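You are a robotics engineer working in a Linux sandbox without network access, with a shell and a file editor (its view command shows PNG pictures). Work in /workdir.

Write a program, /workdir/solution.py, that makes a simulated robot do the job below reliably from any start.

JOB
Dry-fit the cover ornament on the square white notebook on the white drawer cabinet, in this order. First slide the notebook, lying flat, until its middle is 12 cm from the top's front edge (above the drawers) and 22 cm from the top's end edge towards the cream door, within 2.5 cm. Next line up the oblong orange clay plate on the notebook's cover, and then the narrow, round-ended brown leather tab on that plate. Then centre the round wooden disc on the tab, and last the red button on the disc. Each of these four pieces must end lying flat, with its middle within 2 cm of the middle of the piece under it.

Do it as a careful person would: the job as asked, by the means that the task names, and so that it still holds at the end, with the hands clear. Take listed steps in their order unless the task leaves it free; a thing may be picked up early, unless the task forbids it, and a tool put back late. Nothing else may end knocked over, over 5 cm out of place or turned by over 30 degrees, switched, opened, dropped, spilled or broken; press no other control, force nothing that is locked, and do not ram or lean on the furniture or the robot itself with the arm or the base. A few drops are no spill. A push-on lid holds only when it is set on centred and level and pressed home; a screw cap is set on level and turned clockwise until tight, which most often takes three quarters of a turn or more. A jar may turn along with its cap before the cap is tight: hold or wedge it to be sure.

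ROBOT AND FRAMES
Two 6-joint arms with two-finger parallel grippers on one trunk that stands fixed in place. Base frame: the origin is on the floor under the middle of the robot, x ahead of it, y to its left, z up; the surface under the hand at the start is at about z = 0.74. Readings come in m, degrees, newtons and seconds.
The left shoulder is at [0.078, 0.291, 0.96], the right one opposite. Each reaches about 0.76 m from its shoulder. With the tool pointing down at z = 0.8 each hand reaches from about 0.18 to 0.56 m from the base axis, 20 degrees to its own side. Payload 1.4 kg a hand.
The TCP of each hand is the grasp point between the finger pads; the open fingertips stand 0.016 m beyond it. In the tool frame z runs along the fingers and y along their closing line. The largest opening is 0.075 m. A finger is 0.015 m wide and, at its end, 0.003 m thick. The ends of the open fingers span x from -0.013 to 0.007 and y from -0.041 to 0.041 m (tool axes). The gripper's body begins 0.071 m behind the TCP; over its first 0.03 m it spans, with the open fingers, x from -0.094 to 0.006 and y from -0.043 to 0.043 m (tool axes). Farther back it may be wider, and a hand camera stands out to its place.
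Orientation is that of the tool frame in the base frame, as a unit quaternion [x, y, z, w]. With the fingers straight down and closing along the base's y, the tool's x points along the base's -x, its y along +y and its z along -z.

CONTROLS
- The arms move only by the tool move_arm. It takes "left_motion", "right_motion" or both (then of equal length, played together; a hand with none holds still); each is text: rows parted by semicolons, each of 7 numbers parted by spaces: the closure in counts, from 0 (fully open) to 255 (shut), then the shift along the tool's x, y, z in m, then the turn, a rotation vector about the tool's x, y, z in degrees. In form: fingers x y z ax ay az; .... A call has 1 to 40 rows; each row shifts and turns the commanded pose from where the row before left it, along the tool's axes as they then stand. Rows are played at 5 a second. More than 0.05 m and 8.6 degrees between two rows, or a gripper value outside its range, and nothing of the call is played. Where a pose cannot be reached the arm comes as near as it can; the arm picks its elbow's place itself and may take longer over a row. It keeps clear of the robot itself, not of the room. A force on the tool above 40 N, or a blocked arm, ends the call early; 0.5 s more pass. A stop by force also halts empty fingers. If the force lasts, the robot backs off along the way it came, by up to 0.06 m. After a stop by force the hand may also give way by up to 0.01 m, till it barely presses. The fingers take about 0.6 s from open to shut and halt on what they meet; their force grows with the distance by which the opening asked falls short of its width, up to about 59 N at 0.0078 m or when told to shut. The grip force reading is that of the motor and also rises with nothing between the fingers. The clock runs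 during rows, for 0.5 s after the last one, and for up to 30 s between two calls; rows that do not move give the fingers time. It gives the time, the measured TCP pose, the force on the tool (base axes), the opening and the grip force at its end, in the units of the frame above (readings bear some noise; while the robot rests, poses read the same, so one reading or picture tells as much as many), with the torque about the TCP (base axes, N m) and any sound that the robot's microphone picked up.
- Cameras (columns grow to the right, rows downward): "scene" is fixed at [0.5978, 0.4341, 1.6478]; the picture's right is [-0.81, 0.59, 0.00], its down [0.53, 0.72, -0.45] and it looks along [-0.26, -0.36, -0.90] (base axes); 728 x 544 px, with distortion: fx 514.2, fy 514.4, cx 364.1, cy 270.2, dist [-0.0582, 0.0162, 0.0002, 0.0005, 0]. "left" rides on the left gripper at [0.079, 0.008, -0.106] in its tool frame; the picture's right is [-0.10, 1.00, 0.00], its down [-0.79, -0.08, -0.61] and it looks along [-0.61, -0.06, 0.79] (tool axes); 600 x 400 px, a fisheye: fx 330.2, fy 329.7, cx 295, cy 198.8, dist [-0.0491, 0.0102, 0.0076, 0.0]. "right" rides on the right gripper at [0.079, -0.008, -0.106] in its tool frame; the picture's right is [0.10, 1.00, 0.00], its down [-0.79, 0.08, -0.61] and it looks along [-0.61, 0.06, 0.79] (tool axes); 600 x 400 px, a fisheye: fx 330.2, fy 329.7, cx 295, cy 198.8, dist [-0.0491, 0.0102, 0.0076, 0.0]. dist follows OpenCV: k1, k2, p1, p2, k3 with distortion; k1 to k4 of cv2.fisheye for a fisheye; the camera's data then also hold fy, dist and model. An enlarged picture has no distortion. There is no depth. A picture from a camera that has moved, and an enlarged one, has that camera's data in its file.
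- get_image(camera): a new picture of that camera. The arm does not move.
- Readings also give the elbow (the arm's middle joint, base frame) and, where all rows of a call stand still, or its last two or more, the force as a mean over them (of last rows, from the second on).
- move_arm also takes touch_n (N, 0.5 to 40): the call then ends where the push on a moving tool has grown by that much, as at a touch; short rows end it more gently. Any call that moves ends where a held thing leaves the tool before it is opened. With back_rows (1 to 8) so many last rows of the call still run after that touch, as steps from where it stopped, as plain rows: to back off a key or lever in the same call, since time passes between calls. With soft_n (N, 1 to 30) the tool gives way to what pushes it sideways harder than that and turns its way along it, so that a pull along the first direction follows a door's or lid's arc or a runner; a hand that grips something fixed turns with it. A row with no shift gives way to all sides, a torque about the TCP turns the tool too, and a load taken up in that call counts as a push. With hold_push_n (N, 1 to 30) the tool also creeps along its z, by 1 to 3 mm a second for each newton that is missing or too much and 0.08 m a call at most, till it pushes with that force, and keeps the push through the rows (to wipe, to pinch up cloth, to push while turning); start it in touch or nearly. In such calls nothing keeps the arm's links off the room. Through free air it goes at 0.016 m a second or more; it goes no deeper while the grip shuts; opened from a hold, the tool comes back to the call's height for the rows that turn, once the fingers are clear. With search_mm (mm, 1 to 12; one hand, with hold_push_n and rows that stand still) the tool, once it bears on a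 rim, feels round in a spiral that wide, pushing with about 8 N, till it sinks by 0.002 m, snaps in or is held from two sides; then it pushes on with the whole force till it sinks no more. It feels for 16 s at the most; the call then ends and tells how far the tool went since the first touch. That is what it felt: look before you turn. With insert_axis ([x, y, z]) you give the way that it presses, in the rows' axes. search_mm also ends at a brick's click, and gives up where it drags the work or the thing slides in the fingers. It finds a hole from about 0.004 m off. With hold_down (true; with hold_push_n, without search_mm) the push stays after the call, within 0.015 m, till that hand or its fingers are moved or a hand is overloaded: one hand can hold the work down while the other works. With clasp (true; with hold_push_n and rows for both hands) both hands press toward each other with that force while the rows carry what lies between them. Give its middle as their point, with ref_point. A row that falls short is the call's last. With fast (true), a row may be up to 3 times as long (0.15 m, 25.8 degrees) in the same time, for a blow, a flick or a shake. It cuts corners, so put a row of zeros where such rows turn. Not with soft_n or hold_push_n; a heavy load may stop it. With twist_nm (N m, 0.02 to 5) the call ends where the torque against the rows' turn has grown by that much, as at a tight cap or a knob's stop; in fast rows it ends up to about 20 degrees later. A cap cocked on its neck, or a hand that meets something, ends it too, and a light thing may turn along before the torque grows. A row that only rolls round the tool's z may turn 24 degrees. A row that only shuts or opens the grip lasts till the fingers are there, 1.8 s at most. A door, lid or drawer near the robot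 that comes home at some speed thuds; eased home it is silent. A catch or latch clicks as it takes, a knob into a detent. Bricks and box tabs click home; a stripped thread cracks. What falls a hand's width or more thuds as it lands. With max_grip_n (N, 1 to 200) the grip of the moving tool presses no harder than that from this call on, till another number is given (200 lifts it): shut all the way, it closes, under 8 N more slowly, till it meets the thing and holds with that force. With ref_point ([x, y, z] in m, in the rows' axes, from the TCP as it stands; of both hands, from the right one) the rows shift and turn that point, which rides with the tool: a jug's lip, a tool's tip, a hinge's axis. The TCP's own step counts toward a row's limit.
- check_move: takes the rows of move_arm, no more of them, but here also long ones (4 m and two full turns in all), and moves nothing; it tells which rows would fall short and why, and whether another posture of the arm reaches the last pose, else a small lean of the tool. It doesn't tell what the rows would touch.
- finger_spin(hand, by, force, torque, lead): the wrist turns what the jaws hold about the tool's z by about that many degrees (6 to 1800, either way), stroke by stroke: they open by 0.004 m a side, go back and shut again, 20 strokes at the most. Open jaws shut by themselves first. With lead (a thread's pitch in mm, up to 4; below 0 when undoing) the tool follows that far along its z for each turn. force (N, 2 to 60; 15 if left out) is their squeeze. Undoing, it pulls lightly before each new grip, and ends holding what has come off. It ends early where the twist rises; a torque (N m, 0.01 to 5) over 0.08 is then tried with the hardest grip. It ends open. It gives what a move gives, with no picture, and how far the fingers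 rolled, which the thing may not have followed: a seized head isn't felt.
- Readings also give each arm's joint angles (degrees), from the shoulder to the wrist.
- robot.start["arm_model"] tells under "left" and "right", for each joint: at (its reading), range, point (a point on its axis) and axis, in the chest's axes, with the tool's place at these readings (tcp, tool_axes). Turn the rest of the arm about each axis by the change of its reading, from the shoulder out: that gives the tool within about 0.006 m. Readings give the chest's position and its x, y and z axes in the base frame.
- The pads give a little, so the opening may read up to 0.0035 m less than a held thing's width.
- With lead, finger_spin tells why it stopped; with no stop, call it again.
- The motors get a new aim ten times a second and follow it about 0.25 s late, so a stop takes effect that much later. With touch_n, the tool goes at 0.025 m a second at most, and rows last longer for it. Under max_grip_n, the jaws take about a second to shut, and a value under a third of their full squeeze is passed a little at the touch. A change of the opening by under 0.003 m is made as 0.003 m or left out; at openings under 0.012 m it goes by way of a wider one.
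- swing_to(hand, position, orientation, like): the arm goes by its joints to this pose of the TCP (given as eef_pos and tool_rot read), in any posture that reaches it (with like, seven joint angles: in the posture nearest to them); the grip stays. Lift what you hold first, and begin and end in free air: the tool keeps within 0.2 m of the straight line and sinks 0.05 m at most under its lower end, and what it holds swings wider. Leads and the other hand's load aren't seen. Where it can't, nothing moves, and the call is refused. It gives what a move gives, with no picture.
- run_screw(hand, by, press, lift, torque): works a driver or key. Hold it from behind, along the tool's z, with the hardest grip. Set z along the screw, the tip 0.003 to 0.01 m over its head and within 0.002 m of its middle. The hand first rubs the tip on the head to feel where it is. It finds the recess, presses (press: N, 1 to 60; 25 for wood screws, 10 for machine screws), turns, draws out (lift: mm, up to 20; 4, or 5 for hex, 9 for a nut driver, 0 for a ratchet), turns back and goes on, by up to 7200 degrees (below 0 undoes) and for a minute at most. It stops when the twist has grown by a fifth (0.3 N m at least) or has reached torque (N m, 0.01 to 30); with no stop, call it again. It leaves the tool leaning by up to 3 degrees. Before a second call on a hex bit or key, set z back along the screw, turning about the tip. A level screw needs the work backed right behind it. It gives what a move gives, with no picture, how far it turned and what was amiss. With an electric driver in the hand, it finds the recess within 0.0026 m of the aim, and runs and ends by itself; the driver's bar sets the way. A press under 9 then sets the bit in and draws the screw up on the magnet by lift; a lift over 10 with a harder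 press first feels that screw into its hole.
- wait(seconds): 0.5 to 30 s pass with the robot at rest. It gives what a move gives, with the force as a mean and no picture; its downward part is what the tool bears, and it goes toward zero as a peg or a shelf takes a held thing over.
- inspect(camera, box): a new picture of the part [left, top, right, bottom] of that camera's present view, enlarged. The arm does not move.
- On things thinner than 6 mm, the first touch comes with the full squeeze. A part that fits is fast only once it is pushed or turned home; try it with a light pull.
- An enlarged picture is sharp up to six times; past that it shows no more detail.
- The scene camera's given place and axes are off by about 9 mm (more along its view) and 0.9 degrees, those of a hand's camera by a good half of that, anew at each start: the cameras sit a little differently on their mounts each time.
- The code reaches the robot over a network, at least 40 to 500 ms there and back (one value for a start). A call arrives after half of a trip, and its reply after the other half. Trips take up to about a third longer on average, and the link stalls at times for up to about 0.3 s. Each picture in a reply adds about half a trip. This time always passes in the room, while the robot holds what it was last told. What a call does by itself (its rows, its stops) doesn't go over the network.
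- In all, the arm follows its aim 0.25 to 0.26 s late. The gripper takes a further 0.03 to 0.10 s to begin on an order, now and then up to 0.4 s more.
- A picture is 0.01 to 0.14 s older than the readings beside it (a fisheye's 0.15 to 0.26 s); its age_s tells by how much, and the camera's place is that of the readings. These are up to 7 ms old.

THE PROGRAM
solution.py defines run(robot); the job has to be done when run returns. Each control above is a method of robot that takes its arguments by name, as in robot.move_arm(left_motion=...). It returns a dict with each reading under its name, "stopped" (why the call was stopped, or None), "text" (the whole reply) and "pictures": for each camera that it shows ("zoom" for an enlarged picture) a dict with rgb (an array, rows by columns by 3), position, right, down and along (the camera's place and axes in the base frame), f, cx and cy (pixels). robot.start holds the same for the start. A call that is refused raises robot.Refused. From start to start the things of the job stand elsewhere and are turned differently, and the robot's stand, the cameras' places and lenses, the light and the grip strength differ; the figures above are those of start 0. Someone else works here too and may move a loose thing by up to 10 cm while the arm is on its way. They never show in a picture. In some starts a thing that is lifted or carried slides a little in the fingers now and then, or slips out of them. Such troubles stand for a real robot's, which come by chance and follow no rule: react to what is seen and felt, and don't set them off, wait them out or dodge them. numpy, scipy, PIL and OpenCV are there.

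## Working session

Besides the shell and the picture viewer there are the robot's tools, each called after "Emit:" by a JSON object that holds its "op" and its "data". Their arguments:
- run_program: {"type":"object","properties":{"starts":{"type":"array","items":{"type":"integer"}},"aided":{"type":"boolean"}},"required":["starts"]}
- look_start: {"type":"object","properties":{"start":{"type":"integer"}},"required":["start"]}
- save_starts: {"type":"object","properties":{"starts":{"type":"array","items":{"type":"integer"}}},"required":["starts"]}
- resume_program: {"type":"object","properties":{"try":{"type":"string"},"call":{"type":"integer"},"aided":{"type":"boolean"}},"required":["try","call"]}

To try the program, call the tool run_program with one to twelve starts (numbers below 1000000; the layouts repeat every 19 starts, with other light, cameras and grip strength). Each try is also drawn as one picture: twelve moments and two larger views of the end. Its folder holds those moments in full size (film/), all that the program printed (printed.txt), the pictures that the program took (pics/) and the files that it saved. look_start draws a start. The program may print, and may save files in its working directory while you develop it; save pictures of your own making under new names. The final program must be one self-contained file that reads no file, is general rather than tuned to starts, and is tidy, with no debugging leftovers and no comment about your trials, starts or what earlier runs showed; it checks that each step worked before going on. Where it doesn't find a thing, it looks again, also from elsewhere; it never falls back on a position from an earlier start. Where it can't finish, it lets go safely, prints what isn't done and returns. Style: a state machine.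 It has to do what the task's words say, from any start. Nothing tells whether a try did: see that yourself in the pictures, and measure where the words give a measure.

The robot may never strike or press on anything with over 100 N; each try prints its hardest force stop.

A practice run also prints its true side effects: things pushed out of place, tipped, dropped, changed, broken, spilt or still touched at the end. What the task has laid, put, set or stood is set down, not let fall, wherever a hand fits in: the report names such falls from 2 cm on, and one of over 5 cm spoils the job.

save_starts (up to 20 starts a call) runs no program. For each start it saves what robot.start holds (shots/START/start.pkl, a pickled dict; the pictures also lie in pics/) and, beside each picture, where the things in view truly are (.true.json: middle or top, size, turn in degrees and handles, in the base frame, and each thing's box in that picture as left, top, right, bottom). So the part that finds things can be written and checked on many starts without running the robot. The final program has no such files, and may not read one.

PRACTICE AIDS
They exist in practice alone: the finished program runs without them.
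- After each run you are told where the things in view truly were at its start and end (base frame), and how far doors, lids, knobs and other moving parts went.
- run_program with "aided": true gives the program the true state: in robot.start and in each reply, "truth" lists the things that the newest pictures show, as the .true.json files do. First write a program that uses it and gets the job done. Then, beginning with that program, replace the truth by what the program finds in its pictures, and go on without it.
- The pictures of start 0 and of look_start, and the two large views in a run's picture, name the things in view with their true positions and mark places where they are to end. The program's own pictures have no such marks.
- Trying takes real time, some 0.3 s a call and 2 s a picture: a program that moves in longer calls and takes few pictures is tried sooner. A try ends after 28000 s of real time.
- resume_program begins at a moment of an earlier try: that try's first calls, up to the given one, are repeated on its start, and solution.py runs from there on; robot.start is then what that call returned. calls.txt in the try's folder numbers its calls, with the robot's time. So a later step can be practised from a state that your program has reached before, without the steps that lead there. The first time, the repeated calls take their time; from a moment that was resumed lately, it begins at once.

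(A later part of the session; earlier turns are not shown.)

```bash
cd /workdir/dev; cat p3_arm.py
```

```text
# ---------------------------------------------------------------------------------------------
# Moving
# ---------------------------------------------------------------------------------------------
JOINTS = [0, 1, 3, 4, 5, 6]  # the third joint reading is fixed on these arms
LEAST_ELBOW = np.radians(40)  # a straighter arm follows its aim badly
TRAVEL_Z = 0.88
PARKING = {"left": (0.26, 0.44, 0.93), "right": (0.28, -0.32, 0.93)}
GRIP_N = 18
FLEX = 0.005  # how far dragging fingertips lag behind their reading


class Arm:
    """One arm. `tip` and `axes` are where its fingertips truly are, as far as the world knows;
    `aim` is the pose of the TCP that its motors were last told, which they trail."""

    def __init__(self, robot, world, side):
        self.robot, self.world, self.side = robot, world, side
        model, chest = robot.start["arm_model"][side], np.array(robot.start["chest axes"])
        origin = np.array(robot.start["chest position"])
        self.home = np.radians(model["at"])[JOINTS]
        self.limits = (np.radians(model["range"])[JOINTS] + [0.03, -0.03]).T
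        self.limits[0, 2] = LEAST_ELBOW
        self.hinges = np.array(model["point"])[JOINTS] @ chest + origin
        self.spindles = np.array(model["axis"])[JOINTS] @ chest
        self.spindles /= np.linalg.norm(self.spindles, axis=1, keepdims=True)
        self.home_pose = (model["tcp"] @ chest + origin,
                          rot(rotvec((model["tool_axes"] @ chest).T)))
        self.read(robot.start)
        self.aim = self.position, self.rotation
        self.closure = 0
        self.joints_at_picture = self.joints
        self.finger_rays = {-1: [], 1: []}  # from the camera to each finger's point, in tool axes
        self.mount = None  # how far the camera sits from its given place, in tool axes
        self.view(robot.start["pictures"][side])

    def read(self, reply):
        self.position = np.array(reply[f"{self.side}_eef_pos"])
        self.rotation = Rotation.from_quat(reply[f"{self.side}_tool_rot"]).as_matrix()
        self.joints = np.radians(reply[f"{self.side}_joint angles"])[JOINTS]
        self.gap = reply[f"{self.side}_finger_gap"]

    @property
    def axes(self):
        return rot(self.world[self.side][3:]) @ self.rotation

    @property
    def tip(self):
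        return self.position + self.world[self.side][:3] + self.axes @ TIP

    @property
    def yaw(self):
        return np.arctan2(-self.axes[0, 1], self.axes[1, 1])

    @property
    def lowest(self):
        """The height of the fingers' points."""
        return self.tip[2] + (APEX[0] - TIP[0]) * self.axes[2, 0]

    def as_read(self, tip, axes):
        """What the TCP reads when the fingertips truly have this pose."""
        offset = self.world[self.side]
        return tip - axes @ TIP - offset[:3], rot(-offset[3:]) @ axes

    def bearing(self, place):
        """The yaw that points from the shoulder to a place."""
        return np.arctan2(*(place[:2] - self.hinges[0, :2])[::-1])

    def forward(self, joints):
        """The TCP's position and axes at these joint angles, and how each joint moves them."""
        axes, shift, hinges, spindles = np.eye(3), np.zeros(3), [], []
        for hinge, spindle, angle in zip(self.hinges, self.spindles, joints - self.home):
            hinges.append(axes @ hinge + shift)
            spindles.append(axes @ spindle)
            axes = axes @ rot(spindle * angle)
            shift = hinges[-1] - axes @ hinge
        position = axes @ self.home_pose[0] + shift
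        slope = np.hstack([np.cross(spindles, position - hinges), 0.12 * np.array(spindles)]).T
        return position, axes @ self.home_pose[1], slope

    def inverse(self, position, axes, joints):
        """The joint angles that come nearest to a pose of the TCP, and whether they reach it."""
        for _ in range(30):
            at, at_axes, slope = self.forward(joints)
            error = np.append(position - at, 0.12 * rotvec(axes @ at_axes.T))
            if np.linalg.norm(error) < 0.0002:
                return joints, True
            for _ in range(2):  # the second pass leaves out the joints that are at their stops
                step = np.linalg.solve(slope.T @ slope + 2e-4 * np.eye(6), slope.T @ error)
                slope = slope * (np.clip(joints + step, *self.limits) != joints)
            joints = np.clip(joints + step * min(1, 0.4 / np.abs(step).max()), *self.limits)
        return joints, False

    def reaches(self, tip, axes):
        """Whether the arm can work at this pose, with some reach to spare."""
        joints, reached = self.inverse(*self.as_read(tip, axes), self.home)
        return reached and joints[2] > LEAST_ELBOW + np.radians(9)

    def send(self, position, axes, still=1, **options):
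        """Leads the aim to a pose, through poses that the arm can take; False if it was stopped.
        It starts and stops gently, since the soft arm swings after a jerk."""
        start, start_axes = self.aim
        twist = rotvec(axes @ start_axes.T)
        count = max(38 * np.linalg.norm(position - start) ** 0.5, 17 * np.linalg.norm(twist))
        path, joints = [self.aim], self.joints
        for phase in np.linspace(0, 2 * np.pi, int(np.clip(count, 1, 40 - still)) + 1)[1:]:
            share = (phase - np.sin(phase)) / (2 * np.pi)
            pose = start + share * (position - start), rot(share * twist) @ start_axes
            joints, reached = self.inverse(*pose, joints)
            pose = pose if reached else self.forward(joints)[:2]
            shift, swing = pose[0] - path[-1][0], rotvec(pose[1] @ path[-1][1].T)
            part = 1 / max(1, np.linalg.norm(shift) / 0.048, np.linalg.norm(swing) / 0.145)
            path.append((path[-1][0] + part * shift, rot(part * swing) @ path[-1][1]))
        rows = [[*(a.T @ (q - p)), *np.degrees(rotvec(a.T @ b))]
                for (p, a), (q, b) in zip(path, path[1:])] + [[0.0] * 6] * still
        motion = "; ".join(f"{self.closure} " + " ".join(f"{v:.5f}" for v in row) for row in rows)
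        reply = self.robot.move_arm(**{f"{self.side}_motion": motion}, **options)
        self.read(reply)
        self.aim = (self.position, self.rotation) if reply["stopped"] else path[-1]
        return not reply["stopped"]

    def nudge(self, shift, twist=(0.0, 0.0, 0.0), **options):
        """Shifts the aim of the fingertips, and turns it about them."""
        position, axes = self.aim
        turned = rot(twist) @ axes
        return self.send(position + shift + (axes - turned) @ TIP, turned, **options)

    def go(self, tip, axes, **options):
        """A move through free air."""
        arrived = self.send(*self.as_read(tip, axes), **options)
        if np.linalg.norm(self.aim[0] - self.position) > 0.03:
            self.aim = self.position, self.rotation
        return arrived

    def travel(self, tip, axes):
        """Goes to a pose over the things on the cabinet: up, across and down."""
        if np.linalg.norm(tip[:2] - self.tip[:2]) > 0.05:
            if self.tip[2] < TRAVEL_Z - 0.02:
                self.go(np.append(self.tip[:2], TRAVEL_Z), self.axes, still=0)
            if tip[2] < TRAVEL_Z - 0.02:
                self.go(np.append(tip[:2], TRAVEL_Z), axes, still=0)
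        self.go(tip, axes)

    def park(self):
        if np.linalg.norm(self.tip - PARKING[self.side]) > 0.04:
            self.travel(np.array(PARKING[self.side]), hand_axes(0.0, 0.0))

    def settle(self, tip, axes):
        """Works off the joints' sag and friction near a pose."""
        for _ in range(5):
            shift, twist = tip - self.tip, rotvec(axes @ self.axes.T)
            if (np.linalg.norm(shift[:2]) < 0.0015 and -0.006 < shift[2] < 0.003
                    and np.linalg.norm(twist) < 0.015):
                return
            if not self.nudge(shift * [0.9, 0.9, 0.7], 0.7 * twist):
                return

    def lower(self, place, surface):
        """Goes down over a place till the hand stops sinking; returns its height over `surface`."""
        heights, sank = [self.lowest - surface], False
        while heights[-1] > -0.012 and len(heights) < 30:
            above, aside = heights[-1], place - self.tip[:2]
            steer = 0.6 if above > 0.005 and np.linalg.norm(aside) > 0.001 else 0.0
            moved = self.nudge([*(steer * aside), -np.clip(above / 2.5, 0.003, 0.008)])
            heights.append(self.lowest - surface)
            sank = sank or heights[0] - heights[-1] > 0.003
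            steps = 2 if heights[-1] < 0.004 else 4
            stalled = len(heights) > steps and heights[-1 - steps] - heights[-1] < 0.0015
            if not moved or (stalled and sank) or self.position[2] - self.aim[0][2] > 0.028:
                break
        return heights[-1]

    def bear(self, depth):
        """Aims this far below the hand, so that it rests on what it touches with a matching push."""
        self.nudge((self.position[2] - depth - self.aim[0][2]) * UP)

    def strain(self):
        """How far the aim of the fingertips lies from them, sideways."""
        return (self.aim[0] - self.position + (self.aim[1] - self.rotation) @ TIP)[:2]

    def drag(self, shift):
        """Draws the pressing fingertips along, then lets the arm's sideways strain out."""
        frame = turn(self.bearing(self.tip))
        give = frame @ np.diag([3.0, 1.0]) @ frame.T  # the arm gives most along its reach
        way = shift / np.linalg.norm(shift)
        goal = self.tip[:2] + shift + FLEX * way
        for _ in range(16):
            rest = goal - self.tip[:2]
            if rest @ way < 0.003 or np.linalg.norm(self.strain()) > 0.09:
                break
            pull = max(np.linalg.norm(np.linalg.solve(give, self.strain())), 0.01)
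            step = np.clip(np.linalg.norm(rest), 0.008, 0.03)
            ahead = (pull * give + step * np.eye(2)) @ rest / np.linalg.norm(rest)
            if not self.nudge([*(ahead - self.strain()), 0.0]):
                break
        self.nudge([*-self.strain(), 0.0])

    def ease(self):
        """Takes the hand just off what it rests on, so that opening fingers drag nothing along."""
        self.bear(-0.002)
        resting = self.lowest
        for _ in range(7):
            self.nudge(0.002 * UP)
            if self.lowest > resting + 0.0009:
                break

    def rise(self, height):
        self.nudge((height + 0.005 - self.lowest + self.position[2] - self.aim[0][2]) * UP)

    def set_gap(self, gap):
        """Opens the fingers that far; with 0 they close on what lies between them."""
        closure = int(255 * np.clip(1 - gap / MAX_GAP, 0, 1))
        if closure != self.closure:
            self.closure = closure
            self.send(*self.aim, still=4 if gap else 6, max_grip_n=GRIP_N)

    def view(self, picture=None):
        """A picture of the hand's camera. The arm's error drifts with every change of posture."""
        picture = picture or self.still_picture()
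        change = np.degrees(np.linalg.norm(self.joints - self.joints_at_picture))
        self.joints_at_picture = self.joints
        self.world.loosen(self.side, [min(0.0007 + 0.00005 * change, 0.004)] * 3
                          + [np.radians(min(0.25 + 0.025 * change, 2.0))] * 3)
        view = View(picture, self.side, self.position)
        if self.mount is None:
            self.world.loosen(self.side, [0.005] * 3 + [0.0] * 3)
        if self.gap > MAX_GAP - 0.001:
            self.measure_mount(view)
        if self.mount is not None:
            view.centre += self.rotation @ self.mount
        return view

    def still_picture(self):
        """Takes a picture once the hand has stopped swinging."""
        for _ in range(5):
            before = self.position
            self.read(self.robot.wait(seconds=0.5))
            if np.linalg.norm(self.position - before) < 0.0004:
                break
        return self.robot.get_image(camera=self.side)["pictures"][self.side]

    def measure_mount(self, view):
        """Finds how the camera sits from where it sees the points of the two open fingers."""
        normal, pull = np.zeros((3, 3)), np.zeros(3)
        for sign, rays in self.finger_rays.items():
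            apex = (APEX + [0.0, MAX_GAP / 2, 0.0]) * [1, sign, 1]
            pixel = view.finger_point(view.project(self.position + self.rotation @ apex, np.zeros(6)))
            if pixel is not None:
                rays.append(self.rotation.T @ view.fisheye_ray(pixel))
            if rays:
                ray = np.median(rays, axis=0)
                across = np.eye(3) - np.outer(ray, ray) / (ray @ ray)
                normal += across
                pull += across @ (apex - self.rotation.T @ (view.centre - self.position))
        if all(self.finger_rays.values()):
            self.mount = np.linalg.solve(normal, pull)
```

```bash
cd /workdir/dev; cat p4_job.py
```

```text
# ---------------------------------------------------------------------------------------------
# The job
# ---------------------------------------------------------------------------------------------
# Where to look from: the hand, its fingertips' place, and its yaw and tilt in degrees.
VIEWPOINTS = (
    ("right", (0.36, -0.19, 0.92), 0, 0),
    ("left", (0.45, 0.04, 0.91), 50, 5),
    ("left", (0.42, 0.14, 0.91), -50, 0),
    ("left", (0.34, 0.10, 0.92), 0, 0),
    ("right", (0.42, -0.04, 0.90), 20, 10),
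    ("scene", None, 0, 0),
    ("right", (0.30, -0.10, 0.91), 0, 0),
    ("right", (0.44, -0.14, 0.90), 0, 10),
    ("left", (0.43, 0.00, 0.90), -20, 10),
    ("right", (0.40, -0.18, 0.92), 60, 0),
    ("left", (0.46, 0.20, 0.91), 0, 10),
    ("left", (0.30, 0.22, 0.91), 20, 0),
    ("left", (0.44, 0.12, 0.90), 80, 0),
)
MOST_TRIES, MOST_SURVEYS, MOST_INSPECTIONS = 9, 6, 45
GOOD_ENOUGH = 0.018  # a step that has been done is taken up again only beyond this
HOVER = 0.014
FINGER_ROOM = 0.007  # between an open finger and the piece, where nothing is in the way
PRESS_DEPTH = 0.026

# How to get at a thing: the hand's tilt, its yaw at the thing and at the goal, its opening, and
# the place of the fingertips from the thing's middle.
Plan = namedtuple("Plan", "arm tilt yaw end_yaw gap offset")


class State(Enum):
    SURVEY = auto()
    CHOOSE = auto()
    INSPECT = auto()
    SLIDE = auto()
    APPROACH = auto()
    GRASP = auto()
    CARRY = auto()
    PLACE = auto()
    CHECK = auto()
    FINISH = auto()
    GIVE_UP = auto()
    END = auto()


class Job:
    """Each state is the method of its name, which returns the next state."""

    def __init__(self, robot):
        self.robot, self.world = robot, World()
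        self.arms = {side: Arm(robot, self.world, side) for side in SIDES}
        self.arm = self.arms["right"]
        self.done, self.tries = set(), Counter()
        self.subject = None  # the thing that is being moved
        self.spot = None  # where it goes, if that isn't its place in the stack
        self.plan = None
        self.inspected = None  # the subject and the arm, if that arm has just had a close look
        self.origin = None  # where the piece in the hand was taken from
        self.hold = None  # that piece's underside in tool axes, and its yaw from the hand's

    def run(self):
        state = State.SURVEY
        while state is not State.END:
            try:
                state = getattr(self, state.name.lower())()
            except self.robot.Refused as refusal:
                print(f"Refused: {refusal}")
                state = State.END if state is State.GIVE_UP else State.GIVE_UP

    # ----- States -----
    def survey(self):
        """Looks from one viewpoint after another till every thing has been found."""
        self.tries["survey"] += 1
        if self.tries["survey"] > MOST_SURVEYS:
            return State.GIVE_UP
        for side, tip, yaw, tilt in VIEWPOINTS:
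            arm = self.arms.get(side)
            if arm and (self.unsure() or arm.mount is None):
                self.use(arm).set_gap(MAX_GAP)
                arm.travel(np.array(tip), hand_axes(*np.radians([yaw, tilt])))
                self.world.observe(arm.view(), self.unsure())
            elif self.unsure():
                self.arm.park()
                picture = self.robot.get_image(camera=side)["pictures"][side]
                self.world.observe(View(picture, side), self.unsure())
        return State.CHOOSE

    def choose(self):
        """Takes up the first step that doesn't hold. Nothing is touched without a close look."""
        inspected, self.inspected = self.inspected, None
        if any(name not in self.world.known for name in SHAPES):
            return State.SURVEY
        step = next((name for name in STACK if not self.holds(name)), None)
        self.done = set(STACK[:STACK.index(step)] if step else STACK)
        if step is None:
            return State.FINISH
        action = self.prepare(step)
        if action is State.GIVE_UP or self.tries[step] >= MOST_TRIES:
            return State.GIVE_UP
        if inspected != (self.subject, self.plan.arm):
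            return State.INSPECT
        self.tries[step] += 1
        return action

    def inspect(self):
        """Brings the planned hand over the subject and looks at it."""
        self.tries["inspect"] += 1
        if self.tries["inspect"] > MOST_INSPECTIONS:
            return State.GIVE_UP
        self.use(self.plan.arm)
        if self.overlook(self.plan.yaw, []):
            self.inspected = self.subject, self.arm
        return State.CHOOSE

    def slide(self):
        """Presses the fingertips on the subject and draws it along the top."""
        name, plan, world = self.subject, self.plan, self.world
        self.arm.set_gap(plan.gap)
        place, surface = world[name][:2] + plan.offset, world.upper_face(name)
        axes = hand_axes(plan.yaw, plan.tilt)
        self.arm.go(np.append(place, surface + 2 * HOVER), axes)
        self.arm.settle(np.append(place, surface + HOVER), axes)
        if abs(self.arm.lower(place, surface)) < 0.01:
            shift = self.spot - world[name][:2]
            self.arm.bear(PRESS_DEPTH)
            self.arm.drag(shift)
            for moved in (name, *world.riders(name)):
                world.put(moved, world[moved] + [*shift, 0.0, 0.0], sigma=0.015)
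        self.arm.rise(surface + 0.04)
        return State.CHECK

    def approach(self):
        """Brings the open fingers just over the piece, which must still lie where it was seen."""
        name, world = self.subject, self.world
        self.arm.set_gap(self.plan.gap)
        self.arm.go(*self.grasp_pose(2 * HOVER))
        for _ in range(3):
            before = world[name]
            self.arm.settle(*self.grasp_pose(HOVER))
            seen = name in world.observe(self.arm.view(), [name])
            if not seen or self.has_moved(before):
                self.arm.rise(world.upper_face(name) + 0.06)
                return State.CHOOSE if seen else State.CHECK
            if np.linalg.norm((self.grasp_pose(HOVER)[0] - self.arm.tip)[:2]) < 0.002:
                break
        return State.GRASP

    def grasp(self):
        """Sets the fingertips down beside the piece, closes them and checks their opening."""
        name, arm = self.subject, self.arm
        self.origin = self.world[name]
        if arm.lower(self.grasp_pose(0.0)[0][:2], self.origin[2]) < 0.012:
            arm.set_gap(0.0)
            if abs(arm.gap + 0.001 - SHAPES[name].width) < 0.004:
                point = arm.axes.T @ np.append(self.origin[:2] - arm.tip[:2], arm.lowest - arm.tip[2])
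                self.hold = point * [1, 0, 1], 0.0
                self.world.forget(name)
                return State.CARRY
            self.release(self.plan.gap)
        arm.rise(self.origin[2] + 0.05)
        return State.CHECK

    def carry(self):
        """Takes the piece low over the cabinet to just above its target, and lines it up there."""
        arm, world = self.arm, self.world
        under = STACK[STACK.index(self.subject) - 1] if self.spot is None else None
        height = max(world.upper_face("notebook") + 0.018, self.origin[2] + HOVER,
                     self.target()[2] + 0.006)
        arm.rise(height)
        seen = set()
        for pose in self.carrying_poses(height, lambda: under in seen or under is None):
            if not self.holding():
                return self.lost_hold()
            arm.go(*pose)
            seen |= self.look_holding(under)
        for _ in range(4):
            if not self.holding():
                return self.lost_hold()
            if under and not (under in seen and all(map(self.holds, self.done))):
                return self.put_back(None if under in seen else under)
            arm.settle(*self.place_pose(HOVER))
            self.look_holding(under)
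            if np.linalg.norm((self.place_pose(HOVER)[0] - arm.tip)[:2]) < 0.003:
                break
        return State.PLACE

    def place(self):
        """Lowers the piece till it bears, lets go and rises."""
        if not self.holding():
            return self.lost_hold()
        surface = self.target()[2]
        self.arm.lower(self.place_pose(0.0)[0][:2], surface)
        for name in self.done & set(PIECES):
            self.world.loosen(name, [0.002, 0.002, 0.0, 0.03])
        pose = self.carried_pose()
        self.world.put(self.subject, [*pose[:2], surface, pose[3]], sigma=0.006)
        self.release(self.arm.gap + 0.012)
        self.arm.rise(surface + 0.05)
        return State.CHECK

    def check(self):
        """Looks at what has just been handled, and at the rest of the stack."""
        if self.subject != "notebook":
            self.overlook(self.arm.yaw, self.done)
        elif self.subject not in self.measure_notebook([self.subject]):
            self.world.forget(self.subject)
        return State.CHOOSE

    def finish(self):
        """Checks the whole job once more and takes the hands away."""
        seen = self.measure_notebook(STACK)
        if "button" not in seen:
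            self.world.forget("button")
        if not all(map(self.holds, STACK)):
            return State.CHOOSE
        self.arm.park()
        print("Done: the notebook is in its place, with plate, tab, disc and button stacked on it.")
        return State.END

    def give_up(self):
        """Sets down what the hand holds, takes the hands away and says what isn't done."""
        lost = [name for name in SHAPES if name not in self.world.known]
        undone = [name for name in STACK if not self.holds(name)]
        print(f"Not done: {', '.join(undone)} not in place."
              + (f" Not found: {', '.join(lost)}." if lost else ""))
        if self.hold is not None:
            place = self.arm.tip[:2]
            self.arm.lower(place, self.world.resting_height(self.subject, place))
            self.release(self.arm.gap + 0.009)
        self.arm.park()
        return State.END

    # ----- Goals -----
    def goal(self, name):
        """The pose in which a thing is to end; its yaw counts up to its symmetry."""
        world = self.world
        if name == "notebook":
            corner = world["corner"]
            place = corner[:2] + turn(corner[3]) @ [FROM_FRONT_EDGE, -FROM_END_EDGE]
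            return np.array([*place, TOP_Z, world[name][3]])
        under = STACK[STACK.index(name) - 1]
        return world[under] + [0.0, 0.0, SHAPES[under].height, 0.0]

    def target(self):
        """The pose to which the subject is going."""
        if self.spot is None:
            return self.goal(self.subject)
        return np.array([*self.spot, self.world.resting_height(self.subject, self.spot),
                         self.world[self.subject][3]])

    def yaw_period(self, name):
        """The turns that leave a piece lined up with the thing under it; 0 for any."""
        return {"plate": np.pi / 2, "tab": np.pi}.get(name, 0.0)

    def holds(self, name):
        """Whether a step's result is there. The demand eases with each try, inside the job's own."""
        before = STACK[STACK.index(name) - 1] if name in PIECES else "corner"
        if name not in self.world.known or before not in self.world.known:
            return False
        error, period = self.world[name] - self.goal(name), self.yaw_period(name)
        limit = GOOD_ENOUGH if name in self.done else min(0.007 + 0.002 * self.tries[name], 0.016)
        return (np.linalg.norm(error[:2]) < limit
                and (not period or abs(wrap(error[3], period)) < 15 * limit))

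    def unsure(self):
        """The things still to be found. White on white has to be seen twice."""
        return [name for name in SHAPES
                if self.world.known.get(name, 0) < (1 if name in PIECES else 2)]

    # ----- Plans -----
    def prepare(self, step):
        """Sets subject, spot and plan for a step, or for clearing its way; returns the next move."""
        way = self.route() if step == "notebook" else self.goal(step)[None, :2]
        blocker = self.blocker(step, way)
        self.subject, self.spot, self.plan = blocker or step, None, None
        if blocker:
            self.spot = self.free_spot(blocker, step, way)
        elif step == "notebook":
            self.spot = way[len(way) // 2]
        if self.subject in PIECES:
            if not blocker or self.spot is not None:
                self.plan = self.best_plan(self.grasps())
            if self.plan:
                return State.APPROACH
            if self.world[self.subject][2] < TOP_Z + 0.005:
                self.spot = self.free_spot(self.subject, step, way, drawn=True)
        if self.spot is not None:
            self.plan = self.best_plan(self.presses())
        return State.SLIDE if self.plan else State.GIVE_UP

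    def neighbours(self, name):
        """The things that a thing may run into: neither under it nor on it."""
        world = self.world
        return [other for other in STACK if other != name and other not in world.riders(name)
                and world.upper_face(other) > world[name][2] + 0.001]

    def route(self):
        """Points along the notebook's way, which bends at its middle point to pass the pieces."""
        pose, goal = self.world["notebook"], self.goal("notebook")[:2]
        bends = grid_round((pose[:2] + goal) / 2, np.abs(pose[:2] - goal) / 2 + 0.02, 0.015)
        bends = np.vstack([goal, bends.reshape(-1, 2)])[:, None]
        shares = np.linspace(0, 1, 7)[:, None]
        ways = np.hstack([pose[:2] + shares * (bends - pose[:2]),
                          bends + shares[1:] * (goal - bends)])
        steps = np.linalg.norm(np.diff(ways, axis=1), axis=2)
        cost = steps.sum(axis=1) + 0.04 * (np.arange(len(ways)) > 0)
        for other in self.neighbours("notebook"):
            room = clearance("notebook", pose, ways[:, 1:], other, self.world[other])
            cost += (steps * np.square(np.maximum(0.025 - room, 0) / 0.012)).sum(axis=1)
        return ways[cost.argmin()]

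    def blocker(self, step, way):
        """A later piece that lies in a step's way."""
        world = self.world
        for other in STACK[STACK.index(step) + 1:]:
            room = clearance(step, self.goal(step), way, other, world[other])
            if other not in world.riders(step) and room.min() < -0.004:
                return other
        return None

    def free_spot(self, name, step, way, drawn=False):
        """The nearest place on the top for a piece that is clear of the others and of a step's way.
        If it is to be drawn there, it also comes nearer to the robot and meets nothing."""
        world, pose = self.world, self.world[name]
        places = grid_round(pose[:2], (0.2, 0.2), 0.015).reshape(-1, 2)
        spread = np.array([world[other][:2] for other in STACK])
        free = ((world.inside_top(places) > 0.05) & (places[:, 0] < spread[:, 0].max())
                & (places[:, 1] > spread[:, 1].min() - 0.01))
        distance = np.linalg.norm(places - pose[:2], axis=1)
        for other in set(STACK) - {name}:
            free &= clearance(name, pose, places, other, world[other]) > 0.025
            if drawn:
                lines = pose[:2] + np.linspace(0, 1, 6)[:, None, None] * (places - pose[:2])
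                room = clearance(name, pose, lines, other, world[other])
                free &= room.min(axis=0) > np.minimum(room[0] - 0.002, 0.005)
        for place in way if step != name else ():
            free &= clearance(name, pose, places, step, np.append(place, world[step][2:])) > 0.025
        free &= distance > 0.025
        cost = distance + places[:, 0] * (0.9 if drawn else 0.3)
        return places[free][cost[free].argmin()] if free.any() else None

    def grasps(self):
        """Ways to pinch the subject, each as a penalty and a plan still without arm and tilt."""
        name, world = self.subject, self.world
        pose, goal, shape = world[name], self.target(), SHAPES[name]
        period = self.yaw_period(name)
        yaws = pose[3] + np.pi * np.arange(2) if period else np.radians(np.arange(-90, 91, 15))
        end_yaws = (wrap(goal[3] + np.arange(0, 2 * np.pi, period), 2 * np.pi) if period else [None])
        for yaw in wrap(yaws, 2 * np.pi):
            sideways = heading(yaw + np.pi / 2)
            rooms = [self.finger_room(yaw, sign * sideways) for sign in (-1, 1)]
            if min(rooms) >= 0.0015:
                for end_yaw in end_yaws:
                    yield (4000 * (FINGER_ROOM - min(rooms)),
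                           Plan(None, None, yaw, end_yaw, shape.width + sum(rooms),
                                sideways * (rooms[1] - rooms[0]) / 2))

    def finger_room(self, yaw, outward):
        """How far from the subject a finger can stand on this side, on the top and touching nothing."""
        name, world = self.subject, self.world
        pose = world[name]
        edge = pose[:2] + outward * SHAPES[name].width / 2
        for room in np.arange(FINGER_ROOM, 0.001, -0.001):
            finger = edge + outward * room + np.outer([-0.008, 0.0, 0.014], heading(yaw))
            heights = {other: world.upper_face(other) - pose[2] for other in self.neighbours(name)}
            if world.inside_top(finger[1]) > 0.002 and all(
                    distance_to(other, world[other], finger).min() > room + 0.003 + 0.2 * height
                    for other, height in heights.items() if height > SHAPES[name].height / 3):
                return room
        return 0.0

    def presses(self):
        """Ways to set the fingertips on the subject, beside whatever lies on it."""
        name, world = self.subject, self.world
        pose = world[name]
        gap = MAX_GAP if name == "notebook" else SHAPES[name].width / 3
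        for yaw in np.radians(np.arange(-90, 91, 10)):
            for back in np.array([0.0, 0.15, 0.3]) * SHAPES[name].width:
                offset = -back * heading(yaw)
                fingers = pose[:2] + offset + np.outer([-gap, gap], heading(yaw + np.pi / 2)) / 2
                if all(distance_to(other, world[other], fingers).min() > 0.005
                       for other in world.riders(name)):
                    yield 500 * back, Plan(None, None, yaw, yaw, gap, offset)

    def best_plan(self, options):
        """The option that an arm reaches at both ends with the least tilt and the straightest wrist."""
        pose, goal, candidates = self.world[self.subject], self.target(), []
        for penalty, plan in options:
            for arm in self.arms.values():
                end_yaw = arm.bearing(goal) if plan.end_yaw is None else plan.end_yaw
                askew = abs(plan.yaw - arm.bearing(pose)) + abs(end_yaw - arm.bearing(goal))
                for tilt in range(0, 41, 5):
                    candidates.append((penalty + tilt + 6 * askew + 3 * (arm is not self.arm),
                                       plan._replace(arm=arm, tilt=np.radians(tilt), end_yaw=end_yaw)))
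        for _, plan in sorted(candidates, key=lambda candidate: candidate[0]):
            if all(plan.arm.reaches(np.append(end[:2] + plan.offset, end[2] + 0.04),
                                    hand_axes(yaw, plan.tilt))
                   for end, yaw in ((pose, plan.yaw), (goal, plan.end_yaw))):
                return plan
        return None

    # ----- Looks -----
    def use(self, arm):
        """Makes this arm the working one, with the other out of its way."""
        for other in self.arms.values():
            if other is not arm:
                other.park()
        self.arm = arm
        return arm

    def overlook(self, yaw, others):
        """Looks at the subject from a hand's breadth above it; if that fails, it counts as lost."""
        name, world = self.subject, self.world
        self.arm.set_gap(MAX_GAP)
        for twist, distance in ((0.0, 0.09), (-0.45, 0.11)):
            axes = hand_axes(yaw + twist, self.plan.tilt)
            spot = np.append(world[name][:2] - 0.03 * heading(yaw + twist), world.upper_face(name))
            self.arm.travel(spot - distance * axes[:, 2], axes)
            if name in world.observe(self.arm.view(), [name, *others]):
                return True
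        if not world.riders(name):
            world.forget(name)
        return name in world.known

    def has_moved(self, before):
        change, symmetry = self.world[self.subject] - before, SHAPES[self.subject].symmetry_deg
        return (np.linalg.norm(change[:2]) > 0.015
                or (symmetry and abs(wrap(change[3], np.radians(symmetry))) > 0.15))

    def measure_notebook(self, wanted):
        """Looks at the notebook together with both edges of the top, from two sides."""
        arm, seen = self.use(self.arms["left"]), set()
        arm.set_gap(MAX_GAP)
        for inset, yaw in (((0.12, -0.24), 45), ((0.10, -0.11), -45)):
            corner = self.world["corner"]
            arm.travel(np.append(corner[:2] + turn(corner[3]) @ inset, 0.91),
                       hand_axes(corner[3] + np.radians(yaw), 0.0))
            seen |= self.world.observe(arm.view(), wanted)
        return seen

    def look_holding(self, under):
        """Sees how the piece sits in the fingers, and what lies about."""
        name, arm, world = self.subject, self.arm, self.world
        if not self.holding():
            return set()
        view = arm.view()
        found = world.find_near(view, name, self.carried_pose(), held=True)
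        if found is not None:
            self.hold = arm.axes.T @ (found.pose[:3] - arm.tip), found.pose[3] - arm.yaw
        view.hide(name, self.carried_pose(), world[arm.side])
        return world.observe(view, [under] if under in PIECES else [])

    # ----- Handling -----
    def grasp_pose(self, above):
        """The fingertips' pose over the subject, `above` its upper face."""
        pose, plan, period = self.world[self.subject], self.plan, self.yaw_period(self.subject)
        yaw = plan.yaw + (wrap(pose[3] - plan.yaw, np.pi) if period else 0.0)
        return (np.append(pose[:2] + plan.offset, self.world.upper_face(self.subject) + above),
                hand_axes(yaw, plan.tilt))

    def place_pose(self, above):
        """The fingertips' pose that has the held piece lined up `above` its target."""
        goal, plan, period = self.target(), self.plan, self.yaw_period(self.subject)
        point, twist = self.hold
        yaw = plan.end_yaw + (wrap(goal[3] - twist - plan.end_yaw, period) if period else 0.0)
        axes = hand_axes(yaw, plan.tilt)
        return np.append(goal[:2] - (axes @ point)[:2], goal[2] + above), axes

    def carrying_poses(self, height, target_seen):
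        """The way to the target: beside it, where the camera sees it past the fingers, then over it."""
        tip, axes = self.place_pose(HOVER)
        sideways = heading(self.plan.end_yaw + np.pi / 2)
        sideways *= np.sign(sideways @ (self.arm.tip - tip)[:2])
        if np.linalg.norm((self.arm.tip - tip)[:2]) > 0.08:
            yield np.append(tip[:2] + 0.07 * sideways + 0.01 * heading(self.plan.end_yaw),
                            height + 0.003), axes
        above = max(2 * HOVER, height - self.target()[2])
        self.arm.rise(self.target()[2] + above)
        yield self.place_pose(above)
        if not target_seen():
            yield self.place_pose(0.045)

    def carried_pose(self):
        point, twist = self.hold
        return np.append(self.arm.tip + self.arm.axes @ point, self.arm.yaw + twist)

    def holding(self):
        return self.arm.gap > SHAPES[self.subject].width / 2

    def release(self, gap):
        self.hold = None
        self.arm.ease()
        self.arm.set_gap(gap)

    def lost_hold(self):
        """The piece has left the fingers: it is looked for under them."""
        pose = self.carried_pose()
        pose[2] = self.world.resting_height(self.subject, pose[:2])
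        self.world.put(self.subject, pose, sigma=0.025)
        self.hold = None
        self.arm.rise(self.arm.lowest + 0.03)
        return State.CHECK

    def put_back(self, missing):
        """The stack isn't as it was: the piece goes back to where it came from."""
        self.world.forget(missing)
        self.spot, self.plan = self.origin[:2], self.plan._replace(end_yaw=self.plan.yaw)
        self.origin = self.carried_pose() - [0.0, 0.0, HOVER, 0.0]
        return State.CARRY


def run(robot):
    Job(robot).run()
```

```bash
cd /workdir/dev; cat devlog.py; cat ed.py; cat fstat.py; cat t_drag.py; cat lk.py; cat replay.py; ls ../runs; ls /workdir; ls /workdir/dev
```

```text
# ======================= development wrapper =======================
import pickle as _pk, time as _tm, traceback as _tb
np.set_printoptions(precision=1, suppress=True, linewidth=220)
_NM={'notebook':'notebook','slab':'plate','tab':'tab','blank':'disc','button':'button'}
_LOG=[]; _TXT=[]; _T={}
def _say(*a): _TXT.append(' '.join(str(x) for x in a))
def _truth(tr):
    for t in tr or []:
        n=t['name'].split()[-1]
        if n in _NM and 'centre' in t: _T[_NM[n]]=np.array([*t['centre'][:2],t['foot_top_z'][0],np.radians(t['yaw']),t.get('tilt',0)])
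        if t['name']=='side cabinet top': _T['corner']=np.array([t['top'][0]-.2175,t['top'][1]+.38,.74,0,0])
class _Proxy:
    def __init__(s,r): s._r=r; s.start=r.start; s.Refused=r.Refused; s.n=0; s.job=None; _truth(r.start.get('truth'))
    def __getattr__(s,name):
        f=getattr(s._r,name)
        def g(**kw):
            r=f(**kw); s.n+=1; _truth(r.get('truth'))
            if name=='move_arm':
                h='left' if 'left_motion' in kw else 'right'; s.last=r
                if r['stopped']: _say('   STOPPED',r['stopped']); print('stopped:',r['stopped'][:80])
                if 'sound' in r['text'].lower() or 'thud' in r['text'].lower(): _say('   TEXT',r['text'][-200:])
            return r
        return g
_send=Arm.send
def _send2(s,*a,**k):
    r=_send(s,*a,**k)
    import sys
    fr=sys._getframe(1); nm=[]
    while fr and len(nm)<3 and fr.f_code.co_name not in('run','_st'): nm.append(fr.f_code.co_name); fr=fr.f_back
    _say('     mv',s.robot.n,s.side[0],'<'.join(nm),'tip',s.tip*1000,'lag',(s.position-s.aim[0])*1000,np.degrees(rotvec(s.rotation@s.aim[1].T)),'gap %.1f'%(s.gap*1000),'F',s.robot.last[s.side+'_contact_force'])
    return r
Arm.send=_send2
_fuse=World.fuse
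def _fuse2(s,view,sg):
    s._sg=sg; s._before=dict(s.known); return _fuse(s,view,sg)
World.fuse=_fuse2
_obs=World.observe
def _obs2(s,view,wanted=()):
    job=s._job
    e=dict(pic={k:(cv2.imencode('.png',v)[1] if k=='rgb' else v) for k,v in view.picture.items()},camera=view.camera,centre=view.centre.copy(),pivot=view.pivot.copy(),mean=s.mean.copy(),cov=s.cov.copy(),known=dict(s.known),wanted=list(wanted),truth=dict(_T),
           held=(job.subject,job.carried_pose()) if job.hold is not None else None,n=job.robot.n,state=job._state)
    t0=_tm.time(); r=_obs(s,view,wanted)
    e.update(seen={n:(f.pose,f.marks.pixels) for n,f in s._sg.items() if n in r},after=s.mean.copy(),known_after=dict(s.known)); _LOG.append(e)
    def d(n):
        x='%s%d%s'%(n[:3],len(s._sg[n].marks.index),'*' if s.known.get(n)==1 else '')
        v=(s[n]-_T[n][:4]) if n in _T else s[n]
        p=np.radians(SHAPES[n].symmetry_deg)
        return x+'[%.0f,%.0f%s]'%(v[0]*1000,v[1]*1000,',%.0fd'%np.degrees(wrap(v[3],p)) if p else '')
    o=s[view.camera]
    _say('  LOOK',len(_LOG)-1,'call',job.robot.n,view.camera,'%.1fs'%(_tm.time()-t0),' '.join(d(n) for n in SHAPES if n in r),'| drop',[n for n in s._sg if n not in r],'missed',[n for n in wanted if n not in r],'off',o[:3]*1000,np.degrees(o[3:]),
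         'hold %s %.0f'%(job.hold[0]*1000,np.degrees(job.hold[1])) if job.hold is not None else '')
    return r
World.observe=_obs2
def run(robot):
    p=_Proxy(robot); job=Job(p); job.world._job=job; seq=[]
    def wrapstate(name):
        f=getattr(job,name)
        def _st():
            job._state=name; pl=job.plan
            _say('STATE',name,job.subject,'spot',None if job.spot is None else job.spot*1000,'' if not pl else '%s tilt %.0f yaw %.0f->%.0f gap %.0f off %s'%(pl.arm.side,*np.degrees([pl.tilt,pl.yaw,pl.end_yaw]),pl.gap*1000,pl.offset*1000))
            if name not in('choose','check','carry','inspect','grasp'): seq.append(name[:3]+(':'+job.subject[:3] if name in('slide','approach') else ''))
            return f()
        setattr(job,name,_st)
    for st in State:
        if st is not State.END: wrapstate(st.name.lower())
    try: job.run()
    except Exception: print(_tb.format_exc()); _say(_tb.format_exc())
    finally:
        print(' '.join(seq),'| calls',p.n,'looks',len(_LOG))
        for a in job.arms.values(): _say('mounts',a.side,[len(r) for r in a.finger_rays.values()],None if a.mount is None else a.mount*1000)
        _say('final',{n:(job.world[n][:2]*1000) for n in SHAPES},'truth',{n:v[:2]*1000 for n,v in _T.items()})
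        open('dev.txt','w').write('\n'.join(_TXT)); _pk.dump(_LOG,open('looks.pkl','wb'))
def edit(path, *pairs):
    s=open(path).read()
    for a,b in zip(pairs[::2],pairs[1::2]):
        assert s.count(a)==1,(s.count(a),a)
        s=s.replace(a,b)
    open(path,'w').write(s)
def between(path,a,b,new):
    s=open(path).read()
    assert s.count(a)==1,(s.count(a),a)
    i=s.index(a); j=s.index(b,i+len(a)) if b else len(s)
    open(path,'w').write(s[:i]+new+s[j:])
from fing import *
import glob
def fp(self, near):
    scale, size = 3, np.array([61, 91])
    patch = cv2.getRectSubPix(self.value, tuple(size), tuple(near+[0,10]))
    patch = cv2.resize(patch, None, fx=scale, fy=scale)
    dark, light = np.percentile(patch, [5, 75])
    labels = cv2.connectedComponents((patch < (dark + light) / 2).astype(np.uint8))[1]
    low = labels[-1][labels[-1] > 0]
    if light - dark < 0.4 or len(low) == 0: return None
    ys, xs = np.nonzero(labels == np.bincount(low).argmax())
    top = ys.min()
    w=[np.count_nonzero(ys == top + d * scale) / scale for d in (2,4,8,16,24)]
    point = np.array([xs[ys < top + 2 * scale].mean(), top])
    return [*(near+[0,10] + (point - 1) / scale - (size - 1) / 2),*w]
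for d in sorted(glob.glob('/workdir/runs/0[01][7-90]*/looks.pkl')):
    L=pickle.load(open(d,'rb'))
    for side in SIDES:
        E=[e for e in L if e['camera']==side and e['state'] in('survey','inspect','check')][:10]
        V=[mk(e)[0] for e in E]; o=''
        for sign in (-1,1):
            r=[]
            for v in V:
                v.centre=np.array(v.picture['position']); x=fp(v,near(v,side,sign))
                if x: r.append(x)
            r=np.array(r); m=np.median(r,axis=0); g=np.linalg.norm(r[:,:2]-m[:2],axis=1)<1.5
            o+=f" {g.sum()}/{len(r)} w{np.median(r[g,2:],axis=0)} sd{r[g,:2].std(axis=0)}"
        print(d.split('/')[-2][2:],side[0],o)

np.set_printoptions(precision=1, suppress=True, linewidth=200)
class P:
    def __init__(s,r): s._r=r; s.start=r.start
    def __getattr__(s,n):
        def g(**k): s.last=getattr(s._r,n)(**k); return s.last
        return g
def run(robot):
    import pickle
    robot=P(robot); st=dict(robot.start)
    w=World()
    Arm.view=lambda s,p=None: None
    if 'arm_model' not in st: print('no model',list(st)); return
    robot.start['pictures']=dict(left=None)
    a=Arm(robot,w,'left')
    def nb():
        t=[t for t in robot._r.get_image(camera='scene')['truth'] if t['name']=='notebook']
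        t=t or [t for t in robot._r.get_image(camera='left')['truth'] if t['name']=='notebook']
        return np.array(t[0]['centre'][:2])
    f=open('t.txt','w')
    for depth,tilt,d in ((.026,0,(-.83,-.55)),(.045,0,(-.83,-.55)),(.045,0,(.83,.55)),(.06,0,(-.83,-.55)),(.045,20,(.83,.55)),(.026,20,(-.83,-.55)),(.045,20,(-.83,-.55)),(.045,0,(.83,.55))):
        n0=nb(); ax=hand_axes(np.radians(-30),np.radians(tilt)); pl=n0-.01*heading(-.5)
        a.go(np.append(pl,.80),ax); a.settle(np.append(pl,.78),ax); a.lower(pl,.76); a.bear(depth); t0=a.tip
        F0=robot.last['left_contact_force']; sh=.03*np.array(d); goal=t0[:2]+sh; o=''
        for k in range(9):
            rest=goal-a.tip[:2]
            if rest@np.array(d)<.003 or np.linalg.norm(a.strain())>.13: break
            a.nudge([*(.025*np.array(d)),0]); o+=' %s'%np.array(robot.last['left_contact_force']).round()
        s=a.strain(); t1=a.tip; a.nudge([*-a.strain(),0]); a.rise(.81)
        print('depth',depth,'tilt',tilt,d,'F0',F0[2],'strain',s*1000,'finger',(t1-t0)*1000,'notebook',(nb()-n0)*1000,o[-52:],file=f,flush=True)
import pickle,sys,time
exec(open('/workdir/dev/p1_base.py').read()+open('/workdir/dev/p2_vision.py').read())
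sys.path.insert(0,'/workdir/dev')
from sheet import sheet
np.set_printoptions(precision=1,suppress=True,linewidth=200)
def load(run):
    import glob
    return pickle.load(open(glob.glob(f'/workdir/runs/{run}*/looks.pkl')[0],'rb'))
def mk(e):
    pic=dict(e['pic']); pic['rgb']=cv2.imdecode(pic['rgb'],1)
    v=View(pic,e['camera'],e['pivot']); v.centre=e['centre'].copy()
    w=World(); w.mean=e['mean'].copy(); w.cov=e['cov'].copy(); w.known=dict(e['known'])
    return v,w
def draw(e,v,seen,off=None,scale=1,crop=None):
    out=cv2.resize(v.picture['rgb'],None,fx=scale,fy=scale,interpolation=cv2.INTER_CUBIC)
    col={'notebook':(0,200,0),'plate':(0,255,255),'tab':(0,0,255),'disc':(0,255,0),'button':(255,255,0),'corner':(0,0,255)}
    for n,px in seen.items():
        for u in px: cv2.circle(out,(int(((u[0]+.5)*scale-.5)*16),int(((u[1]+.5)*scale-.5)*16)),20,col[n],-1,cv2.LINE_AA,4)
    if crop is not None:
        c=np.clip(np.array(crop)*scale,[200,150],np.array(out.shape[1::-1])-[200,150]).astype(int); out=out[c[1]-150:c[1]+150,c[0]-200:c[0]+200]
    return out
if __name__=='__main__':
    ims=[];lb=[]
    opts=[a for a in sys.argv[1:] if '=' in a]; O=dict(a.split('=') for a in opts)
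    for a in sys.argv[1:]:
        if '=' in a: continue
        run,idx=a.split(':'); L=load(run)
        for i in map(int,idx.split(',')):
            e=L[i]; v,w=mk(e); crop=None
            if 'crop' in O:
                p=e['after'][w.slot[O['crop']]]; crop=v.project(p[:3],e['after'][w.slot[v.camera]])
            ims.append(draw(e,v,{} if 'raw' in O else {n:s[1] for n,s in e['seen'].items()},scale=float(O.get('z',1)),crop=crop)); lb.append(f"{run} {i} {e['state']}")
    sheet(ims,lb,cols=int(O.get('cols',3 if 'crop' not in O else 4)),scale=float(O.get('s',.85 if 'crop' not in O else 1)))
from lk import *
_f=World.fuse
def f2(s,v,sg): s._sg=sg; return _f(s,v,sg)
World.fuse=f2
def replay(e,verbose=True,label=''):
    v,w=mk(e); h=''
    if e['held']:
        n,p=e['held']; f=w.find_near(v,n,p,held=True); h=f'held {n} '+(f'{len(f.marks.index)} {(f.pose-p)[:3]*1000}' if f else 'MISS')
        v.hide(n,p,w[v.camera])
    r=w.observe(v,e['wanted'])
    def d(n):
        x='%s%d%s'%(n[:3],len(w._sg[n].marks.index),'*' if w.known.get(n)==1 else '')
        u=w[n]-e['truth'][n][:4] if n in e['truth'] else w[n]
        return x+'[%.0f,%.0f]'%(u[0]*1000,u[1]*1000)
    if verbose: print(label,e['state'][:4],v.camera[0],' '.join(d(n) for n in SHAPES if n in r),'| drop',[n[:3] for n in w._sg if n not in r],'miss',[n[:3] for n in e['wanted'] if n not in r],h)
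    return v,w,r
if __name__=='__main__':
    ims=[];lb=[]
    for a in sys.argv[1:]:
        run,idx=a.split(':'); L=load(run)
        for i in (map(int,idx.split(',')) if idx else range(len(L))):
            v,w,r=replay(L[i],label=i); ims.append(draw(L[i],v,{n:w._sg[n].marks.pixels for n in r})); lb.append(f'{run} {i}')
    sheet(ims[:12],lb,cols=3,scale=.85)
002_start18
003_start0
004_start1
005_start0
005_start15
005_start17
006_start0
007_start0
007_start1
007_start2
007_start3
009_start1
010_start3
010_start4
010_start5
010_start6
010_start7
010_start8
011_start3
012_start6
__pycache__
dev
pics
runs
shots
solution.py
start0
build.sh
devlog.py
ed.py
exp1.py
exp2.py
exp3.py
explib.py
final.py
fing.py
fit0.py
fstat.py
kin.py
lk.py
off.py
ov.sh
p1_base.py
p2_vision.py
p3_arm.py
p4_job.py
replay.py
resid.py
sheet.py
slides.py
t_drag.py
t_start.py
touch.py
truepose.py
```

View /workdir/start0/pics/000_scene.png

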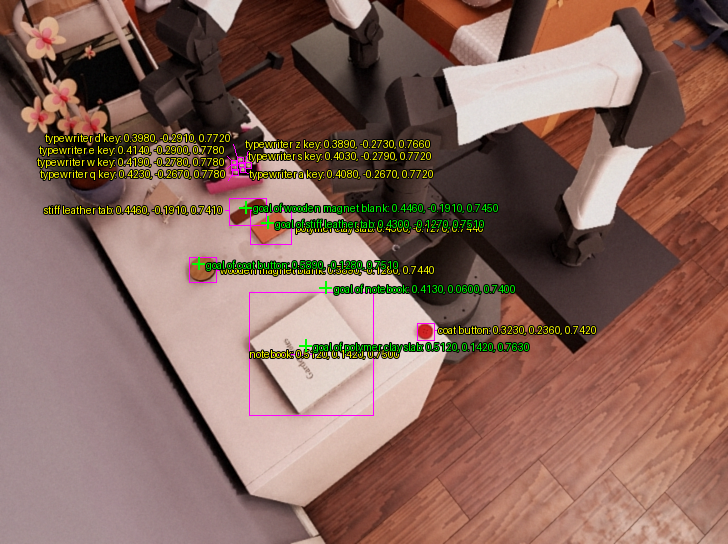

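```bash
cd /workdir/dev; cat ../runs/012_start6/t.txt; cat slides.py; python3 slides.py 010; ls ../shots
```

```text
depth 0.026 tilt 0 (-0.83, -0.55) F0 9.0 strain [-33.6   0.7] finger [-27.  -38.7  -0.3] notebook [-12. -15.]  [6. 2. 9.] [6. 1. 9.] [6. 2. 7.]
depth 0.045 tilt 0 (-0.83, -0.55) F0 13.9 strain [-43.3  -1.3] finger [-18.9 -36.2  -1.2] notebook [ -9. -19.]  [ 1.  4. 14.] [ 7.  4. 13.] [ 6.  4. 14.]
depth 0.045 tilt 0 (0.83, 0.55) F0 14.3 strain [17.  31.2] finger [42.9 17.5  1.8] notebook [30. 11.]  [-13.   3.  14.] [-6. -5. 17.] [-6. -4. 14.]
depth 0.06 tilt 0 (-0.83, -0.55) F0 18.6 strain [-50.9   1.8] finger [ -9.7 -39.3  -0.9] notebook [ -4. -27.]  [ 1.  3. 19.] [ 3.  6. 19.] [ 5.  4. 17.]
depth 0.045 tilt 20 (0.83, 0.55) F0 13.8 strain [-4.  29.5] finger [41.5  5.9  0.8] notebook [23.  4.]  [-10.   2.  12.] [-8.  1. 10.]
depth 0.026 tilt 20 (-0.83, -0.55) F0 9.7 strain [-36.5   1.9] finger [-25.8 -39.9  -0.9] notebook [-2. -3.]  [4. 1. 9.] [6. 0. 7.] [ 6. -1.  7.]
depth 0.045 tilt 20 (-0.83, -0.55) F0 14.1 strain [-50.2   7.8] finger [-15.2 -42.8  -0.6] notebook [ -4. -14.]  [ 0.  5. 12.] [ 2.  3. 11.] [6. 2. 9.]
depth 0.045 tilt 0 (0.83, 0.55) F0 13.9 strain [-2.7 29.8] finger [42.1  4.6  0.8] notebook [28.  4.]  [-4. -2. 14.] [-4. -1. 11.]
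from lk import *
import re,glob
for d in sorted(sum((glob.glob(f'/workdir/runs/{a}*/') for a in sys.argv[1:]),[])):
    run=d.split('/')[-2]; L=pickle.load(open(d+'looks.pkl','rb')); T=open(d+'dev.txt').read().split('\n'); out=[]
    for i in range(1,len(L)):
        if L[i]['state']=='check' and L[i-1]['state']=='inspect' and 'notebook' in L[i]['truth']:
            a,b=L[i-1]['truth']['notebook'],L[i]['truth']['notebook']
            mv=[l for l in T if l.startswith('     mv') and L[i-1]['n']<int(l.split()[1])<L[i]['n'] and ('drag' in l or 'bear' in l)]
            if not mv: continue
            tip=[np.array(re.search(r'tip \[(.*?)\]',l)[1].split(),float) for l in mv]
            out.append('%.0f/%.0f'%(np.linalg.norm(b[:2]-a[:2])*1000,np.linalg.norm((tip[-1]-tip[0])[:2])))
    g=L[-1]['truth']['corner'][:2]+[.1185,-.22]
    print(run,'notebook/finger mm',' '.join(out),'end err',(L[-1]['truth']['notebook'][:2]-g)*1000)
010_start3 notebook/finger mm 42/144 74/101 4/27 11/25 end err [13.  2.]
010_start4 notebook/finger mm 107/144 26/41 end err [11.  1.]
010_start5 notebook/finger mm 83/138 34/61 9/28 end err [15.  8.]
010_start6 notebook/finger mm 60/144 39/88 6/46 2/40 4/37 2/35 1/31 2/32 1/25 end err [21. 11.]
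010_start7 notebook/finger mm 57/94 26/37 end err [9. 7.]
010_start8 notebook/finger mm 73/87 68/83 3/12 end err [8. 6.]
0
1
10
11
12
13
14
15
16
17
18
2
3
4
5
6
7
8
9
```

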